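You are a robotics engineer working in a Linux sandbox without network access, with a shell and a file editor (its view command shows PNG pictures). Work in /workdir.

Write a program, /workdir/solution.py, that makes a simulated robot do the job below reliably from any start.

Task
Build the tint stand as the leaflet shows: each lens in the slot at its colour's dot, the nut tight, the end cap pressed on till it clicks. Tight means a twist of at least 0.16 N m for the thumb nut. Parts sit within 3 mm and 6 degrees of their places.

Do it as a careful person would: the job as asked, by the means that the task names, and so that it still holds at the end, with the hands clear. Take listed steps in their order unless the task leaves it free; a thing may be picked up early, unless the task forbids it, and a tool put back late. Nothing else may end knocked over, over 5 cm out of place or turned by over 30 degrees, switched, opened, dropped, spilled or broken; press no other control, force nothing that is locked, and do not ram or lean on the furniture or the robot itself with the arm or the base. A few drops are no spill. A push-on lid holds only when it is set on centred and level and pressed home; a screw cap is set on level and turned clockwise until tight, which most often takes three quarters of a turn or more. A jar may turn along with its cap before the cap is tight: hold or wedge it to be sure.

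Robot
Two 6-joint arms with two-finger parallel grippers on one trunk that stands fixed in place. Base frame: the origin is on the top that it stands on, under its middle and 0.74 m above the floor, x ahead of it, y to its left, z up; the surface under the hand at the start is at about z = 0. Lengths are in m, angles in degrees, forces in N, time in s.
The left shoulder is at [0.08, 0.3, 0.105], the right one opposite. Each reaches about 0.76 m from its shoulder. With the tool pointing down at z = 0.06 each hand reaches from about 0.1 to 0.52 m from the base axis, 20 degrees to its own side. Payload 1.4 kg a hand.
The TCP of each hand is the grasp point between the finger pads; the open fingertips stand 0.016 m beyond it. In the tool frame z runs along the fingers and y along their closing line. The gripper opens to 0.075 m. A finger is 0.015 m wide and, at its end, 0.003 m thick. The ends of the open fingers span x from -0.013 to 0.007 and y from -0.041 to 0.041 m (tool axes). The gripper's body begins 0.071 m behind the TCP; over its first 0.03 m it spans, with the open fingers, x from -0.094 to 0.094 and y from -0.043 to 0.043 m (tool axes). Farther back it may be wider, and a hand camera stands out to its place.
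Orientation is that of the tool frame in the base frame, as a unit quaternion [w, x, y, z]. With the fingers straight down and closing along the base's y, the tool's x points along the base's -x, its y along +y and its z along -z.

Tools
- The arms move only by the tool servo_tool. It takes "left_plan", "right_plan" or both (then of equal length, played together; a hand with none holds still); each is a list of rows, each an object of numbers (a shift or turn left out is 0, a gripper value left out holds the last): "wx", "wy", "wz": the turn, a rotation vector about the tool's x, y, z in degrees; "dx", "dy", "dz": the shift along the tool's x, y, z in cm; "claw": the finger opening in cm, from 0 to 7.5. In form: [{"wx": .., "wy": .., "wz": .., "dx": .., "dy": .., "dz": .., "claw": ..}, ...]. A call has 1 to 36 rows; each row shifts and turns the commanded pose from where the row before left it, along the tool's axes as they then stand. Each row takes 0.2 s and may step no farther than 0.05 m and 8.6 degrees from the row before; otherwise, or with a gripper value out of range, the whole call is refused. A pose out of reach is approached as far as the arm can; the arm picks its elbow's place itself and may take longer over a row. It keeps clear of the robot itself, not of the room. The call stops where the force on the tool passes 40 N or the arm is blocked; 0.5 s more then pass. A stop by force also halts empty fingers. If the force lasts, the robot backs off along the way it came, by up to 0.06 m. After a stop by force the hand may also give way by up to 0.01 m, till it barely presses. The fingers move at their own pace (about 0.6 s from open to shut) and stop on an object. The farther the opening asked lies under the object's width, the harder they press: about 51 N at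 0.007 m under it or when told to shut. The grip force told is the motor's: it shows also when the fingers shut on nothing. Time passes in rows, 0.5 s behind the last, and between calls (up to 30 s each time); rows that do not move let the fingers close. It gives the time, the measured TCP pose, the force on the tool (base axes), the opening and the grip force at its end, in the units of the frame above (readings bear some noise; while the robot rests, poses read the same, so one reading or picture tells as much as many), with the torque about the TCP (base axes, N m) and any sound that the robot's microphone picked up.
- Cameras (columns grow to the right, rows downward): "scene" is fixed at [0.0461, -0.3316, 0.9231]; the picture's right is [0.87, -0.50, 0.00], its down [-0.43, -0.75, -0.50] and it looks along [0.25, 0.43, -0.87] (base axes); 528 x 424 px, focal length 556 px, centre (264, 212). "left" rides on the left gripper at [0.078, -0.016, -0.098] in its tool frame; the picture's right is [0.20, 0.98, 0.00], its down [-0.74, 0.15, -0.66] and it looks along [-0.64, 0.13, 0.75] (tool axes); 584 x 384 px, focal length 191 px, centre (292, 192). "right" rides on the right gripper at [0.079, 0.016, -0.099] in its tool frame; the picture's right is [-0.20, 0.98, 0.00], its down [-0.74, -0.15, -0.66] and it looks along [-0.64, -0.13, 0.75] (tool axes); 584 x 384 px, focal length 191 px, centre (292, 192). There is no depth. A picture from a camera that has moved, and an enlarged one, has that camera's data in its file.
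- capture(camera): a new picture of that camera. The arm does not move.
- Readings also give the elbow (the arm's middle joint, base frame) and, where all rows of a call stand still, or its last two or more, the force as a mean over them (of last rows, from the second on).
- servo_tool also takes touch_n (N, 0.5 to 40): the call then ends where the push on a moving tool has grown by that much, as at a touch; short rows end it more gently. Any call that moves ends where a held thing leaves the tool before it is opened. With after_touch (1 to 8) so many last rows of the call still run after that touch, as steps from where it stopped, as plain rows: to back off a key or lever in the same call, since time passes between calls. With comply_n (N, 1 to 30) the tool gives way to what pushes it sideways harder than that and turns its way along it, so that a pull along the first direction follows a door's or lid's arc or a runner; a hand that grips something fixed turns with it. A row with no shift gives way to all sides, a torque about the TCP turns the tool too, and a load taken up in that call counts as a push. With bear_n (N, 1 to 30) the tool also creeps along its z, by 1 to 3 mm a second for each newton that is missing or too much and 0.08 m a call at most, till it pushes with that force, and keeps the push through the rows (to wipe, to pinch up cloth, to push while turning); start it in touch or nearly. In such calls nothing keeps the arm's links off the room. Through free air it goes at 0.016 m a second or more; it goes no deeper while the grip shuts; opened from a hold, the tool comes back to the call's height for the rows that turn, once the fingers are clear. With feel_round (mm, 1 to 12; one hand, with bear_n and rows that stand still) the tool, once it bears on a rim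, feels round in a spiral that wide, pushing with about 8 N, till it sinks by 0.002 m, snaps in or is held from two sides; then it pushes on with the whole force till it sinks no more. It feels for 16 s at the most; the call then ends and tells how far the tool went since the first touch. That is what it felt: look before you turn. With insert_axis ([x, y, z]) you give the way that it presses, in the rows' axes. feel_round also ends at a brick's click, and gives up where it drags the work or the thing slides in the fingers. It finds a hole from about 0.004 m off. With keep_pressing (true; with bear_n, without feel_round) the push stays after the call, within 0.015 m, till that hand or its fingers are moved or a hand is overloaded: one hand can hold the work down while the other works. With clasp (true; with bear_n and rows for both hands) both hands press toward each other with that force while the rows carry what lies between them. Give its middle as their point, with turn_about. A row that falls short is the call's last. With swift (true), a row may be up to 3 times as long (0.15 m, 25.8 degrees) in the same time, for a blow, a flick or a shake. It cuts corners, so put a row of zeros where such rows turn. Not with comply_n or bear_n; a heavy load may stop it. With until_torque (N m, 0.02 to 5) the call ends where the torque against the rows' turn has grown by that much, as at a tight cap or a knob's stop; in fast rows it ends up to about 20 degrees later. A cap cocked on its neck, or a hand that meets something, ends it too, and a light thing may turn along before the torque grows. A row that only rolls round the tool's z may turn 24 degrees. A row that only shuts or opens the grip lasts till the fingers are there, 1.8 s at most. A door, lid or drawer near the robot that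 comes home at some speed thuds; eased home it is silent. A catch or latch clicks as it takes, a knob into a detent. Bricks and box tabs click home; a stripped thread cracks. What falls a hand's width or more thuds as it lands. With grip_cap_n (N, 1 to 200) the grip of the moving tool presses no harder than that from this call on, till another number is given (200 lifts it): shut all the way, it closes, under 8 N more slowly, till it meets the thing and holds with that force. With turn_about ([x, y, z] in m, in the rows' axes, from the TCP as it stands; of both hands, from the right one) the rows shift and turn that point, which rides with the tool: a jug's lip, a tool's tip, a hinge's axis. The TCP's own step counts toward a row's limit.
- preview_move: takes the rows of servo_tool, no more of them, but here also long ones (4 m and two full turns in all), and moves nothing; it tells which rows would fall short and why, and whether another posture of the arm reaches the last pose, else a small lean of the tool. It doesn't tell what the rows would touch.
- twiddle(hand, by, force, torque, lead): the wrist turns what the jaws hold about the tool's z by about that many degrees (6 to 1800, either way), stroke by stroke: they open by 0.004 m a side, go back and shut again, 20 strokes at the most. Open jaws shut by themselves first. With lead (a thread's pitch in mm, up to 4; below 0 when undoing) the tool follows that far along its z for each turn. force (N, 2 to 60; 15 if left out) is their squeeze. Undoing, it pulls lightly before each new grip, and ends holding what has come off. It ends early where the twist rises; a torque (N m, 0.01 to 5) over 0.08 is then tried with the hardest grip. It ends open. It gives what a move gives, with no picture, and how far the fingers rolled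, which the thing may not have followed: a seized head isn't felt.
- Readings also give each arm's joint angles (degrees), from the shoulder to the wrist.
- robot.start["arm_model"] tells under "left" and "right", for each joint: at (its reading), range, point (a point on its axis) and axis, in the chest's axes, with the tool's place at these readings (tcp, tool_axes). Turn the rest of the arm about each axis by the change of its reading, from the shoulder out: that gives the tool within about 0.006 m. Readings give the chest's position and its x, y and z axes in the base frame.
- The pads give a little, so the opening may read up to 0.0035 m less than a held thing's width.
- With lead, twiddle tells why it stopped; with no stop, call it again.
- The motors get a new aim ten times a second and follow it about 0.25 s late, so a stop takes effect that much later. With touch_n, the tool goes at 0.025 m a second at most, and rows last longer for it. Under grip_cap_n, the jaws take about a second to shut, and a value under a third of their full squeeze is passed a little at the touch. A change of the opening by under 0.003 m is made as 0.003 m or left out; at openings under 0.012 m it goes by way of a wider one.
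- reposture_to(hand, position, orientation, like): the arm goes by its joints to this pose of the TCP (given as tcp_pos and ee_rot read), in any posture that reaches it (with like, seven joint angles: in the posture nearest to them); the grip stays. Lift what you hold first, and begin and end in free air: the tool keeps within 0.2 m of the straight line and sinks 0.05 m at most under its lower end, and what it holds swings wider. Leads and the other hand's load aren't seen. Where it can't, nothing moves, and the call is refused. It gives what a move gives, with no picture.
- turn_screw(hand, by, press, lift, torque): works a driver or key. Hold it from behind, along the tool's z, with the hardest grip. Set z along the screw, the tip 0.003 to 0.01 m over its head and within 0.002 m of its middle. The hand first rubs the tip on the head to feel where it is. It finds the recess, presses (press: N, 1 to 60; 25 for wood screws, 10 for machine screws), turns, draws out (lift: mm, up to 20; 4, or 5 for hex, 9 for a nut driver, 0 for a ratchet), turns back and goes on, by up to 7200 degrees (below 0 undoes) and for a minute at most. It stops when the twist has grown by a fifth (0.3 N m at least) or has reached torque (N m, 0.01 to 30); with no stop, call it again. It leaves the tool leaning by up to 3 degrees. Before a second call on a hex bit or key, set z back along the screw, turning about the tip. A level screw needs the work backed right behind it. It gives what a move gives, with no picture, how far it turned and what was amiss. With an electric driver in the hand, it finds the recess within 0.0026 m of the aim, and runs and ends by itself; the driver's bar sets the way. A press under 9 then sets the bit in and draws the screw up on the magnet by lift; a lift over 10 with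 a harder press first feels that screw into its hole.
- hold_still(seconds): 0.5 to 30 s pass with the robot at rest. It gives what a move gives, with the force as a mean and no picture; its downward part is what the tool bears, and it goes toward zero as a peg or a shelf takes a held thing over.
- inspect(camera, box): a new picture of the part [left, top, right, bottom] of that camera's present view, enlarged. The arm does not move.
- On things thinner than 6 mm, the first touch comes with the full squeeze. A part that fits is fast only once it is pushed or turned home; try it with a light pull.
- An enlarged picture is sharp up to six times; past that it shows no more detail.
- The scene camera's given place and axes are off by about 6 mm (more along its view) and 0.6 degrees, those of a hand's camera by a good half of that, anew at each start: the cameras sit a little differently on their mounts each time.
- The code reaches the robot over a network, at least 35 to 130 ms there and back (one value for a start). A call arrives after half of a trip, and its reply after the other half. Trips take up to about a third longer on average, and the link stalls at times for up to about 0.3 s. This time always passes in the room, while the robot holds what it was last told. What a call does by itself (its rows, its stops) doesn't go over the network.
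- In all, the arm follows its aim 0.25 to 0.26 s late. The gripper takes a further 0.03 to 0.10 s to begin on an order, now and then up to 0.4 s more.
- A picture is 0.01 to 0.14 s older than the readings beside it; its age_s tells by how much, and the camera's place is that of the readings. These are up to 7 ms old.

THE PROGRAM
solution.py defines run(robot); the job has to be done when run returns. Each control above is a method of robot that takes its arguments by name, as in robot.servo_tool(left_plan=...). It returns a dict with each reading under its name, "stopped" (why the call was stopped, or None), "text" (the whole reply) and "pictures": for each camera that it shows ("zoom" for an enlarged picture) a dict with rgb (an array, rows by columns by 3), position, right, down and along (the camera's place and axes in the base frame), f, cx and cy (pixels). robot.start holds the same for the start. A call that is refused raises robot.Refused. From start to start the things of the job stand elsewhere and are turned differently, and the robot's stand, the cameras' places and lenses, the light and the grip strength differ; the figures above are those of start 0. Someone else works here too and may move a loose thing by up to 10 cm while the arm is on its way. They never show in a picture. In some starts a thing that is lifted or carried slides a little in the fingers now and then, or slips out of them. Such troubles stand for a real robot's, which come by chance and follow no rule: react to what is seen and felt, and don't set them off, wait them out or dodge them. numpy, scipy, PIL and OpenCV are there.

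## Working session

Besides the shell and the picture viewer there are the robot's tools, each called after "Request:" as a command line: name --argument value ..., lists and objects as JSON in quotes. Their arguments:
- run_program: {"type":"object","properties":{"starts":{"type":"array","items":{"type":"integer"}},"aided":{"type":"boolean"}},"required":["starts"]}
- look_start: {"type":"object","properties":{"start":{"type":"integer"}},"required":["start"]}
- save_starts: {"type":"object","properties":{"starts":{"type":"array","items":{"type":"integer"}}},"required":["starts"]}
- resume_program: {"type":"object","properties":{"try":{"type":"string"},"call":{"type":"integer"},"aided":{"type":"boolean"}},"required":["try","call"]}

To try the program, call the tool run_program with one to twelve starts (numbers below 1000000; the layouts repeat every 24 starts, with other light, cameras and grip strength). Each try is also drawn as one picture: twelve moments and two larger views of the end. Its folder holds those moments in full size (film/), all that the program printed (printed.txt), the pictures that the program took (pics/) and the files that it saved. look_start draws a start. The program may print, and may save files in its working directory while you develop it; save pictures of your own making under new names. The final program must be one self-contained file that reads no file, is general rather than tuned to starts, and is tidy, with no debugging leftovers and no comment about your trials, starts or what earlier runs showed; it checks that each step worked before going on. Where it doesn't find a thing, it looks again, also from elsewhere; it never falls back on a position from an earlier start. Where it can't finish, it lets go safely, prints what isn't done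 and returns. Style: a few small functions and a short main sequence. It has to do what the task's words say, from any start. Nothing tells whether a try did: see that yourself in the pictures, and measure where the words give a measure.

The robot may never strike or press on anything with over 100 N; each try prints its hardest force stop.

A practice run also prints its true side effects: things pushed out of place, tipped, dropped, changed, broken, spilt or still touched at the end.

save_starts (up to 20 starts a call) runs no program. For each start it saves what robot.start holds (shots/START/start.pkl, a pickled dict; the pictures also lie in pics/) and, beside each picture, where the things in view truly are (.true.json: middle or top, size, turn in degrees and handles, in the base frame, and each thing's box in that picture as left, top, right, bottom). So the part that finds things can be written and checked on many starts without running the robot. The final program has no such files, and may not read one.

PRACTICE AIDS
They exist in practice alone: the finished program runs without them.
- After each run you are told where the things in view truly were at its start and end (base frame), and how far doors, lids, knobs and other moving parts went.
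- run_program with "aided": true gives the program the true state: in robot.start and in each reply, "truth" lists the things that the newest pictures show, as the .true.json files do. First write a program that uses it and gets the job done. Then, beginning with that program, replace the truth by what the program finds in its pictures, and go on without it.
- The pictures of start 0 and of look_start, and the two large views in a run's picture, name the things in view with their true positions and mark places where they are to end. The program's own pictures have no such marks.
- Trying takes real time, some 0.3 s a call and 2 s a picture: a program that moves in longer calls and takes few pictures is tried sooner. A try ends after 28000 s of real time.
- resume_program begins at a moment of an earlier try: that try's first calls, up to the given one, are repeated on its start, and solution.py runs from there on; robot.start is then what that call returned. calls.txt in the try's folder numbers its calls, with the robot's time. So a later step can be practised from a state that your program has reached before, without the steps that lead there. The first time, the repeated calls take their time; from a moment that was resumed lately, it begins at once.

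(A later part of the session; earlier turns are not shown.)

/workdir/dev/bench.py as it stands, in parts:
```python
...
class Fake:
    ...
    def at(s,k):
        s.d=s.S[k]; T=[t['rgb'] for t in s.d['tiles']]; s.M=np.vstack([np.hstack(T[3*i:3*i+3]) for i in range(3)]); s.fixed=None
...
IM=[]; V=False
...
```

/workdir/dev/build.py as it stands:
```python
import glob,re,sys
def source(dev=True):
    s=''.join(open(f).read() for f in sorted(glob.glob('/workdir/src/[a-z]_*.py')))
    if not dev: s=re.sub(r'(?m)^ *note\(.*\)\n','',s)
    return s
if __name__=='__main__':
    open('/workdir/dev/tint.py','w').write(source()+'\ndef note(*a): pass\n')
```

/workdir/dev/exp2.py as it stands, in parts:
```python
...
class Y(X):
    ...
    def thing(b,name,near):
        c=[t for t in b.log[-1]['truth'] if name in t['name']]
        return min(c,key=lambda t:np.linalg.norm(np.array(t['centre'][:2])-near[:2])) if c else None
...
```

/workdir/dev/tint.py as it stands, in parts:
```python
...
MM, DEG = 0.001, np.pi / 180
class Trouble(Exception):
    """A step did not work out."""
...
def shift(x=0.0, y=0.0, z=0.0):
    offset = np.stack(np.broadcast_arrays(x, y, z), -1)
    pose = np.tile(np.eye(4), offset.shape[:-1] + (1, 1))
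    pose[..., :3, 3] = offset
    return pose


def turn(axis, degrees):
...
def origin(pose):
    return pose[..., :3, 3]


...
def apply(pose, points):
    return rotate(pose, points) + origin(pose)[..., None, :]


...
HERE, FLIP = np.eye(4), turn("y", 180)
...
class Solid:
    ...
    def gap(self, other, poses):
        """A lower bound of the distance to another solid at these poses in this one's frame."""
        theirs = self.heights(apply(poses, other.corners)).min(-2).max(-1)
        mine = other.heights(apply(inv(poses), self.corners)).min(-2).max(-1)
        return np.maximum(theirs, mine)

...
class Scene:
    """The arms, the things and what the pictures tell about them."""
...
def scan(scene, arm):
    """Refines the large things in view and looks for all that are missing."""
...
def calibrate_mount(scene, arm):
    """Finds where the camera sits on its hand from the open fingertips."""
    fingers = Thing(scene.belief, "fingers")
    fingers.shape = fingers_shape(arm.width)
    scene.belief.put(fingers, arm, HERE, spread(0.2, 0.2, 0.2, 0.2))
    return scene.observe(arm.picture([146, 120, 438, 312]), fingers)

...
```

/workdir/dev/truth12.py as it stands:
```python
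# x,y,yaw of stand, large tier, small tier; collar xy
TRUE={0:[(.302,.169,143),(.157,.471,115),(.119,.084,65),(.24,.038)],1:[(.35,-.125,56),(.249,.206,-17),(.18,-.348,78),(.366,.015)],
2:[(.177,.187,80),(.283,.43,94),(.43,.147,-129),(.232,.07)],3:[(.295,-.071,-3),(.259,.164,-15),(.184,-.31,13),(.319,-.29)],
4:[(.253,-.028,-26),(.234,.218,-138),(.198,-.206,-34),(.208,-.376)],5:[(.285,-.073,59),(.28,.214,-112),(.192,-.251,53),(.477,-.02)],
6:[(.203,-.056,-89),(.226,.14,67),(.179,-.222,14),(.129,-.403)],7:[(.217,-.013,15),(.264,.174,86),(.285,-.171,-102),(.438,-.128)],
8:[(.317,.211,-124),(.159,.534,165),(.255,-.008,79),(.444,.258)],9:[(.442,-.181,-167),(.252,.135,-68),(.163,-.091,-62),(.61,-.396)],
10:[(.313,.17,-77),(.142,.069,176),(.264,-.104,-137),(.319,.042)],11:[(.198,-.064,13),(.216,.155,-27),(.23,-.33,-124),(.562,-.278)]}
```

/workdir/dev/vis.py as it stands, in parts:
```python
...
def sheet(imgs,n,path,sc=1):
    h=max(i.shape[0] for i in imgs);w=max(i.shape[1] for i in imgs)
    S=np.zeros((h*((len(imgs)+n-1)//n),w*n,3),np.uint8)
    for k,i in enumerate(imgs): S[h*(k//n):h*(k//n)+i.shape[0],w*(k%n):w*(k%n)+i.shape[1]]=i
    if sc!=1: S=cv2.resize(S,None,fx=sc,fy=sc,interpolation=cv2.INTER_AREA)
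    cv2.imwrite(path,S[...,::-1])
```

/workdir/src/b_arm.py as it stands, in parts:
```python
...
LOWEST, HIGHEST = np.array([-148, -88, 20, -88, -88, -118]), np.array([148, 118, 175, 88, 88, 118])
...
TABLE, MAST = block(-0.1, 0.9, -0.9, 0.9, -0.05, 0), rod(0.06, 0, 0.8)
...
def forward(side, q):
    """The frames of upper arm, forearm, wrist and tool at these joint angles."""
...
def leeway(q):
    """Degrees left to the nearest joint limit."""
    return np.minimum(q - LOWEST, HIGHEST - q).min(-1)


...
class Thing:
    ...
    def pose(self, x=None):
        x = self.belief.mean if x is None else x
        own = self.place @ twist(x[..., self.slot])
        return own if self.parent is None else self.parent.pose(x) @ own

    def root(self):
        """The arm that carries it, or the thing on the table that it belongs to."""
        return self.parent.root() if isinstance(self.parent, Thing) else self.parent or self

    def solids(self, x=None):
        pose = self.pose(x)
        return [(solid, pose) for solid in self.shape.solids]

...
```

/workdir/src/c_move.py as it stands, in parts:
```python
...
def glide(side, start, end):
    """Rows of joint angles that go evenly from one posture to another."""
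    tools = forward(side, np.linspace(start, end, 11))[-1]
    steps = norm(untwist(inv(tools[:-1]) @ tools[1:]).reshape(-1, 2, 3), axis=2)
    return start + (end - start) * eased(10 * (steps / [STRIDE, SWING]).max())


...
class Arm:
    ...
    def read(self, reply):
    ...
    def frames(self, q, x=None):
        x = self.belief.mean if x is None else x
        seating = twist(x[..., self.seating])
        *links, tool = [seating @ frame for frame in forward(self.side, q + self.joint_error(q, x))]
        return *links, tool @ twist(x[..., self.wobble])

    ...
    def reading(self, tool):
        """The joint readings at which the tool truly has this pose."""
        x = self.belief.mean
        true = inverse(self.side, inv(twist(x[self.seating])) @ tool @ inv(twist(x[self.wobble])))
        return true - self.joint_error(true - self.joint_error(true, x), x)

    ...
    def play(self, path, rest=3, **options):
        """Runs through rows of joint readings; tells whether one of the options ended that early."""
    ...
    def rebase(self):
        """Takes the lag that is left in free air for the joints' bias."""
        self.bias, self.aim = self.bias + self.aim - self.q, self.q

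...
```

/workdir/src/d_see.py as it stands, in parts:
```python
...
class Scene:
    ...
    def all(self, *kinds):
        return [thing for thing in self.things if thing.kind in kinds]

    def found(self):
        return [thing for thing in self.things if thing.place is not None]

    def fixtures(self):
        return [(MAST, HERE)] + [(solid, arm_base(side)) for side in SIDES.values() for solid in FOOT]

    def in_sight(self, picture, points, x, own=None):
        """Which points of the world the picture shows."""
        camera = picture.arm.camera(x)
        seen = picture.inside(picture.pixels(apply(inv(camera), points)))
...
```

```bash
cd /workdir && cat > src/f_plan.py <<'E'


# ---------------------------------------------------------------- keeping clear

TIP, BACK = shift(0.002, 0, 0.0145), shift(z=-0.075)
HIGH = np.array([0, -12, 86, 84, 0, 0])
AZIMUTHS = np.arange(-180, 180, 7.5)
ROOMY = 0.03


def posture(arm, pan, tip, roll):
    """A high posture, mirrored for the right arm."""
    return HIGH + arm.side * np.array([pan, 0, 0, 0, tip, roll], float)


def grasps(shape, azimuths):
    """Poses of the tool in a thing's frame; it leans so that the wrist stays within its range high up."""
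    return shift(z=shape.grip) @ turn("z", azimuths) @ turn("y", -28) @ FLIP @ inv(TIP)


def obstacles(scene, arm, spared=()):
    other = scene.other(arm)
    things = [thing for thing in scene.found() if thing.root() is not arm and thing not in spared]
    return [pair for thing in things for pair in thing.solids()] + other.solids(other.q, other.width) + scene.fixtures()


def clearance(arm, q, width, room):
    """The least gap between the arm with its load and the solids of the room, for each row of readings."""
    own, gaps = arm.solids(q, width)[1:], np.full(len(q), ROOMY)
    if arm.held:
        own += [(solid, arm.frames(q)[-1] @ inv(arm.pose()) @ pose) for solid, pose in arm.held.solids()]
    middles = np.vstack([apply(pose, solid.middle) for solid, pose in room])
    radii = np.array([solid.radius for solid, _ in room])
    for mine, poses in own:
        apart = norm(apply(poses, mine.middle) - middles, axis=2) - radii - mine.radius
        for k in np.flatnonzero((apart < gaps[:, None]).any(0)):
            (theirs, pose), near = room[k], apart[:, k] < gaps
            gaps[near] = np.minimum(gaps[near], theirs.gap(mine, inv(pose) @ poses[near]))
    return gaps


def rate(scene, arm, options, width, spared=(), least=3 * MM):
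    """How well the arm can take each list of tool poses; minus infinity where it cannot."""
    q = arm.reading(np.stack(options, 1))
    slack, scores = leeway(q).min(1), np.full(len(q), -np.inf)
    ok = slack > 3
    gaps = clearance(arm, q[ok].reshape(-1, 6), width, obstacles(scene, arm, spared)).reshape(-1, len(options)).min(1)
    comfort = 0.5 * np.log(np.minimum(slack[ok], 15)) - abs(q[ok, :, 5]).max(1) / 200
    scores[ok] = np.where(gaps > least, np.log(np.maximum(gaps, least)) + comfort, -np.inf)
    return scores


def best_of(scores, what):
    """The index of the best score."""
    scores = np.array(scores)
    if scores.max() == -np.inf:
        raise Trouble(f"no pose to {what}")
    return np.unravel_index(scores.argmax(), scores.shape)


def detours(scene, start, goal):
    """Lists of postures to pass through, the plainest first."""
    def lifted(q, share):
        return q + share * (HIGH - q) * [0, 1, 1, 1, 0, 0]
    yield []
    for a, b in (0.4, 0), (0, 0.4), (0.4, 0.4), (1, 0), (0, 1), (1, 1):
        yield [lifted(q, share) for q, share in ((start, a), (goal, b)) if share]
    for scale in np.linspace(4, 25, 120):
        vias = [lifted(q, scene.random.uniform(0, 1.2)) + scene.random.normal(0, scale, 6) for q in (start, goal)]
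        yield np.clip(vias, LOWEST + 4, HIGHEST - 4)


def travel(scene, arm, goal):
    """Takes the arm to these joint readings by a way that has room all along."""
    room = obstacles(scene, arm) + [(TABLE, HERE)]
    ends = clearance(arm, np.array([arm.aim, goal]), arm.width, room)
    for vias in detours(scene, arm.aim, goal):
        stops = [arm.aim, *vias, goal]
        path = np.vstack([arm.aim] + [glide(arm.side, a, b) for a, b in zip(stops, stops[1:])])
        checked = np.r_[(path[:-1] + path[1:]) / 2, path]
        tips = origin(forward(arm.side, checked)[-1])
        growing = ends - 0.3 * abs(ends) + 0.15 * norm(tips[:, None] - tips[[len(path) - 1, -1]], axis=2)
        if (clearance(arm, checked, arm.width, room) >= np.minimum(growing.min(1), 0.02)).all():
            arm.play(path[1:])
            return arm.rebase()
    raise Trouble(f"no free way for the {arm.name} arm")


def park(scene, arm):
    """Out of the other arm's way, with the camera on the middle of the table."""
    travel(scene, arm, posture(arm, -10, 0, -105))
E
python - <<'E'
s=open('/workdir/src/d_see.py').read()
s=s.replace('''    def found(self):
        return [thing for thing in self.things if thing.place is not None]
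''','''    def found(self):
        return [thing for thing in self.things if thing.known()]

    def children(self, parent):
        return [thing for thing in self.things if thing.parent is parent]

    def other(self, arm):
        return self.arms[arm is self.arms[0]]
''')
open('/workdir/src/d_see.py','w').write(s)
s=open('/workdir/src/b_arm.py').read()
s=s.replace('''    def root(self):''','''    def known(self):
        return self.place is not None and (not isinstance(self.parent, Thing) or self.parent.known())

    def root(self):''')
open('/workdir/src/b_arm.py','w').write(s)
E
python dev/bench.py 4 6 v 2>&1 | grep -v "tone\|small \[" | cut -c1-150 | head -120
```

```text
   fit fingers 0.99 [0.326 0.417 0.308]
   fit fingers 1.0 [0.327 0.416 0.309]
pose 0
   fit large tier 0.93 [ 0.227  0.218 -0.   ]
    orient large tier [0.53 0.71 0.91 1.   0.88 0.68 0.51 0.45] [0.42 0.34 0.57 0.89 0.55 0.4  0.46 0.41]
   fit small tier 0.18 [0.452 0.259 0.   ]
   fit small tier 0.16 [ 0.271 -0.004 -0.   ]
   fit leaflet 0.97 [ 0.529 -0.031  0.001]
   fit rack 0.66 [ 0.444  0.206 -0.   ]
   fit rack 0.18 [0.193 0.329 0.   ]
   fit rack 0.45 [ 0.212 -0.06   0.   ]
   fit stand 0.94 [ 0.249 -0.029 -0.   ]
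   fit collar 0.65 [ 0.476  0.011 -0.   ]
   fit spacer 0.3 [0.463 0.02  0.   ]
   fit drum 0.93 [ 0.472  0.023 -0.   ]
   fit nut 0.31 [0.468 0.017 0.   ]
   fit cap 0.28 [0.474 0.013 0.   ]
   fit drum 0.93 [ 0.472  0.023 -0.   ]
   fit collar 0.11 [ 0.474  0.667 -0.   ]
   fit spacer 0.14 [0.473 0.666 0.   ]
   fit drum 0.12 [0.482 0.666 0.   ]
   fit nut 0.1 [0.479 0.67  0.   ]
   fit cap 0.19 [ 0.477  0.665 -0.   ]
   fit collar 0.22 [ 0.077  0.224 -0.   ]
   fit spacer 0.11 [ 0.077  0.22  -0.   ]
   fit drum 0.13 [ 0.084  0.227 -0.   ]
   fit nut 0.32 [ 0.084  0.218 -0.   ]
   fit cap 0.24 [ 0.076  0.212 -0.   ]
pose 1
   fit large tier 0.96 [0.22  0.216 0.   ]
   fit rack 0.78 [ 0.436  0.202 -0.   ]
   fit stand 0.85 [ 0.241 -0.029 -0.   ]
   fit small tier 0.91 [ 0.187 -0.208  0.   ]
    orient small tier [0.95 1.   0.95 1.  ] [0.36 0.43 0.28 0.9 ]
   fit rack 0.16 [ 0.295  0.073 -0.   ]
   fit rack None [0.15  0.245 0.   ]
   fit collar 0.35 [ 0.36 -0.24 -0.  ]
   fit spacer 0.41 [ 0.356 -0.232 -0.   ]
   fit drum 0.31 [ 0.36  -0.236  0.   ]
   fit nut 0.78 [ 0.355 -0.244 -0.   ]
   fit cap 0.28 [ 0.354 -0.242 -0.   ]
   fit nut 0.76 [ 0.355 -0.244 -0.   ]
   fit collar 0.15 [ 0.451 -0.211  0.   ]
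   fit spacer 0.12 [ 0.449 -0.183 -0.   ]
   fit drum 0.18 [ 0.449 -0.207  0.   ]
   fit nut 0.11 [ 0.45  -0.191 -0.   ]
   fit cap 0.15 [ 0.453 -0.197  0.   ]
   fit collar 0.21 [ 0.361 -0.17  -0.   ]
   fit spacer 0.94 [ 0.356 -0.173 -0.   ]
   fit drum 0.28 [ 0.364 -0.169  0.   ]
   fit nut 0.3 [ 0.36  -0.173  0.   ]
   fit cap 0.28 [ 0.358 -0.18   0.   ]
   fit spacer 0.94 [ 0.356 -0.173 -0.   ]
   fit collar 0.18 [ 0.069 -0.208  0.   ]
   fit spacer 0.11 [ 0.073 -0.192 -0.   ]
   fit drum 0.17 [ 0.076 -0.201 -0.   ]
   fit nut 0.18 [ 0.076 -0.202 -0.   ]
   fit cap 0.17 [ 0.068 -0.201 -0.   ]
   fit collar 0.25 [ 0.071  0.218 -0.   ]
   fit spacer 0.15 [ 0.07   0.208 -0.   ]
   fit drum 0.14 [ 0.07   0.217 -0.   ]
   fit nut 0.24 [ 0.067  0.212 -0.   ]
   fit cap 0.29 [ 0.069  0.207 -0.   ]
pose 2
   fit large tier 0.95 [0.224 0.216 0.   ]
   fit rack 0.13 [ 0.588  0.247 -0.   ]
   fit rack 0.07 [0.518 0.276 0.   ]
   fit collar 0.14 [0.452 0.675 0.   ]
   fit spacer 0.18 [0.451 0.67  0.   ]
   fit drum 0.11 [0.459 0.667 0.   ]
   fit nut 0.13 [ 0.457  0.668 -0.   ]
   fit cap 0.21 [0.455 0.672 0.   ]
   fit collar 0.13 [0.061 0.611 0.   ]
   fit spacer 0.16 [0.06  0.597 0.   ]
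   fit drum 0.11 [0.061 0.605 0.   ]
   fit nut 0.17 [0.061 0.604 0.   ]
   fit cap 0.22 [0.06  0.601 0.   ]
   fit collar 0.23 [0.072 0.379 0.   ]
   fit spacer 0.28 [ 0.087  0.389 -0.   ]
   fit drum 0.23 [0.08  0.381 0.   ]
   fit nut 0.24 [0.079 0.385 0.   ]
   fit cap 0.32 [0.082 0.39  0.   ]
   fit collar 0.18 [ 0.077  0.225 -0.   ]
   fit spacer 0.27 [ 0.087  0.223 -0.   ]
   fit drum 0.22 [0.079 0.227 0.   ]
   fit nut 0.32 [0.079 0.219 0.   ]
   fit cap 0.33 [0.082 0.214 0.   ]
   fit fingers 0.99 [ 0.327 -0.419  0.308]
   fit fingers 0.99 [ 0.327 -0.418  0.308]
pose 3
   fit small tier 0.98 [ 0.202 -0.204  0.   ]
   fit stand 0.91 [ 0.254 -0.023 -0.   ]
   fit rack 0.83 [ 0.468 -0.272 -0.   ]
   fit collar 0.26 [ 0.55  -0.279 -0.   ]
   fit spacer 0.97 [ 0.548 -0.281 -0.   ]
   fit drum 0.27 [ 0.544 -0.281 -0.   ]
   fit nut 0.4 [ 0.547 -0.278 -0.   ]
   fit cap 0.48 [ 0.556 -0.28   0.   ]
   fit spacer 0.98 [ 0.548 -0.281 -0.   ]
   fit collar 0.28 [ 0.332 -0.399  0.   ]
   fit spacer 0.73 [ 0.333 -0.398 -0.   ]
   fit drum 0.27 [ 0.332 -0.401  0.   ]
   fit nut 0.42 [ 0.332 -0.4   -0.   ]
   fit cap 1.0 [ 0.331 -0.4   -0.   ]
   fit cap 1.0 [ 0.331 -0.4   -0.   ]
   fit collar 0.99 [ 0.217 -0.373  0.   ]
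   fit spacer 0.35 [ 0.223 -0.377 -0.   ]
   fit drum 0.9 [ 0.22  -0.374  0.   ]
   fit nut 0.49 [ 0.224 -0.37  -0.   ]
   fit cap 0.45 [ 0.218 -0.372 -0.   ]
   fit collar 0.99 [ 0.217 -0.373  0.   ]
pose 4
   fit large tier 0.98 [0.232 0.221 0.   ]
   fit small tier 0.97 [ 0.21  -0.204  0.   ]
   fit rack 0.73 [ 0.448  0.215 -0.   ]
   fit stand 0.88 [ 0.259 -0.024 -0.   ]
pose 5
   fit small tier 0.99 [ 0.211 -0.204  0.   ]
4 pics 49 t 15 miss [] [[6, 4], [-1, 3, 2], [13, 2, 2], [17, 2]] gre gre pin ora bro blu red bro tea pur yel gre 
   fit fingers 0.98 [0.327 0.418 0.308]
```

```bash
cd /workdir && python dev/bench.py 6 v 2>&1 | grep -v "tone\|small \[\|fit spacer\|fit nut\|fit cap\|fit drum\|fit collar" | cut -c1-150 | head -50; python dev/bench.py 0 1 2 3 4 5 7 8 9 10 11 v > /tmp/b.log 2>&1; python - <<'E'
import re,numpy as np
L=open('/tmp/b.log').read().split('\n')
T={}
cur={}
for l in L:
    m=re.match(r'\s+tone (\w+) \[(.*)\]',l)
    if m: cur[m[1]]=np.array(m[2].split(),float)
    m=re.match(r"\s+small \[(.*)\] \[\('(\w+)', ([-\d.]+)\)",l)
    if m and float(m[3])>.45: T.setdefault(m[2],[]).append(np.r_[cur[m[2]],float(m[3])])
for k,v in T.items(): v=np.array(v); print(k,len(v),np.median(v,0).round(2),v.min(0),v.max(0))
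print([l for l in L if 'pics' in l])
E
```

```text
   fit fingers 0.98 [0.327 0.418 0.308]
   fit fingers 1.0 [0.328 0.417 0.31 ]
pose 0
   fit large tier 0.22 [0.256 0.108 0.   ]
   fit large tier 0.24 [ 0.256  0.098 -0.   ]
   fit small tier 0.27 [0.43  0.242 0.   ]
   fit small tier 0.22 [ 0.242 -0.151  0.   ]
   fit rack 0.66 [0.424 0.191 0.   ]
   fit rack 0.27 [0.359 0.155 0.   ]
   fit rack 0.58 [ 0.556 -0.015  0.   ]
   fit stand 0.19 [ 0.241  0.099 -0.   ]
pose 1
   fit rack 0.42 [0.434 0.194 0.   ]
   fit large tier 0.73 [0.204 0.12  0.   ]
    orient large tier [0.88 0.66 0.48 0.42 0.52 0.71 0.9  0.99] [0.44 0.37 0.34 0.39 0.55 0.42 0.36 0.51]
   fit small tier 0.29 [ 0.333 -0.234  0.   ]
   fit small tier 0.29 [ 0.179 -0.258 -0.   ]
   fit leaflet 0.99 [ 0.467 -0.095  0.007]
   fit rack 0.22 [ 0.222 -0.115 -0.   ]
   fit rack 0.21 [ 0.121 -0.018  0.   ]
   fit stand 0.36 [ 0.199 -0.079  0.   ]
pose 2
   fit rack 0.11 [ 0.573  0.254 -0.   ]
   fit fingers 0.99 [ 0.326 -0.418  0.308]
   fit fingers 0.99 [ 0.326 -0.418  0.309]
pose 3
   fit small tier 0.87 [ 0.175 -0.222 -0.   ]
    orient small tier [0.95 1.   0.95 1.  ] [0.25 0.47 0.28 0.89]
   fit rack 0.62 [ 0.348 -0.255 -0.   ]
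   fit stand 0.73 [ 0.205 -0.053 -0.   ]
pose 4
   fit large tier 0.11 [0.203 0.117 0.   ]
   fit small tier 0.89 [ 0.172 -0.22   0.   ]
   fit stand 0.6 [ 0.197 -0.055 -0.   ]
pose 5
6 pics 77 t 27 miss [] [[-6, 1], [-18, -19, 4], [-7, 0, 0], [-14, -7]] gre gre pin ora bro blu red bro tea pur yel gre 
drum 9 [ 0.27  0.15 -0.05  0.84] [ 0.25  0.12 -0.1   0.78] [ 0.33  0.2  -0.02  0.91]
spacer 17 [-0.74 -0.75 -0.76  0.8 ] [-1.03 -1.06 -1.05  0.71] [-0.42 -0.44 -0.47  0.92]
collar 9 [-0.34 -0.61 -0.84  0.85] [-0.38 -0.7  -1.01  0.79] [-0.3  -0.54 -0.73  0.92]
cap 10 [-1.3  -1.32 -1.33  0.84] [-1.42 -1.43 -1.43  0.7 ] [-0.81 -0.83 -0.84  0.89]
nut 9 [ 0.14 -0.09 -0.97  0.78] [-0.15 -0.39 -1.32  0.66] [ 0.35  0.3  -0.31  0.88]
['0 pics 30 t 11 miss [] [[-9, -3], [-9, 0, 0], [-10, -2, 0], [-10, -4]] red bro tea pur yel gre gre gre pin ora bro blu ', '1 pics 55 t 19 miss [] [[-2, 0], [-1, 1, 0], [-2, 0, 0], [-2, 0]] gre gre pin ora bro blu red bro tea pur yel gre ', '2 pics 39 t 13 miss [] [[-5, 2], [-4, 3, 0], [-4, 1, 0], [-5, 1]] gre gre pin ora bro blu red bro tea pur yel gre ', '3 pics 49 t 17 miss [] [[-6, 5], [-13, 4, 1], [-3, 4, 0], [-4, 5]] gre gre pin ora bro blu red bro tea pur yel gre ', '4 pics 50 t 17 miss [] [[6, 4], [-1, 3, 2], [12, 2, 2], [17, 2]] gre gre pin ora bro blu red bro tea pur yel gre ', "5 pics 62 t 22 miss ['spacer'] [[3, -8], [10, -7, -1], [-1, -6, -2], [5, -13]] gre gre pin ora bro blu red bro tea pur yel gre ", '7 pics 51 t 20 miss [] [[-11, -1], [-10, -1, -1], [-13, -1, 0], [-12, -3]] gre gre pin ora bro blu red bro tea pur yel gre ', '8 pics 32 t 11 miss [] [[2, -1], [9, 2, -1], [-2, -2, -1], [5, -4]] red bro tea pur yel gre gre gre pin ora bro blu ']
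```

```bash
cd /workdir && cat > /tmp/d6.py <<'E'
import sys; sys.path.insert(0,'/workdir/dev')
import bench; from bench import *
R=Fake(6); sc=Scene(R); R.at(0); arm=sc.arms[0]
for p in R.L[:2]:
    R.fixed=p; arm.read(p['r']); calibrate_mount(sc,arm)
R.fixed=None
for a in sc.arms: a.read(R.d['r'])
scan(sc,arm)
sheet([R.d['full']['rgb']]+[m for k,q,m in IM[2:10]],3,'/workdir/pics/m2.png',.7)
E
python /tmp/d6.py
```

```text
(no output)
```

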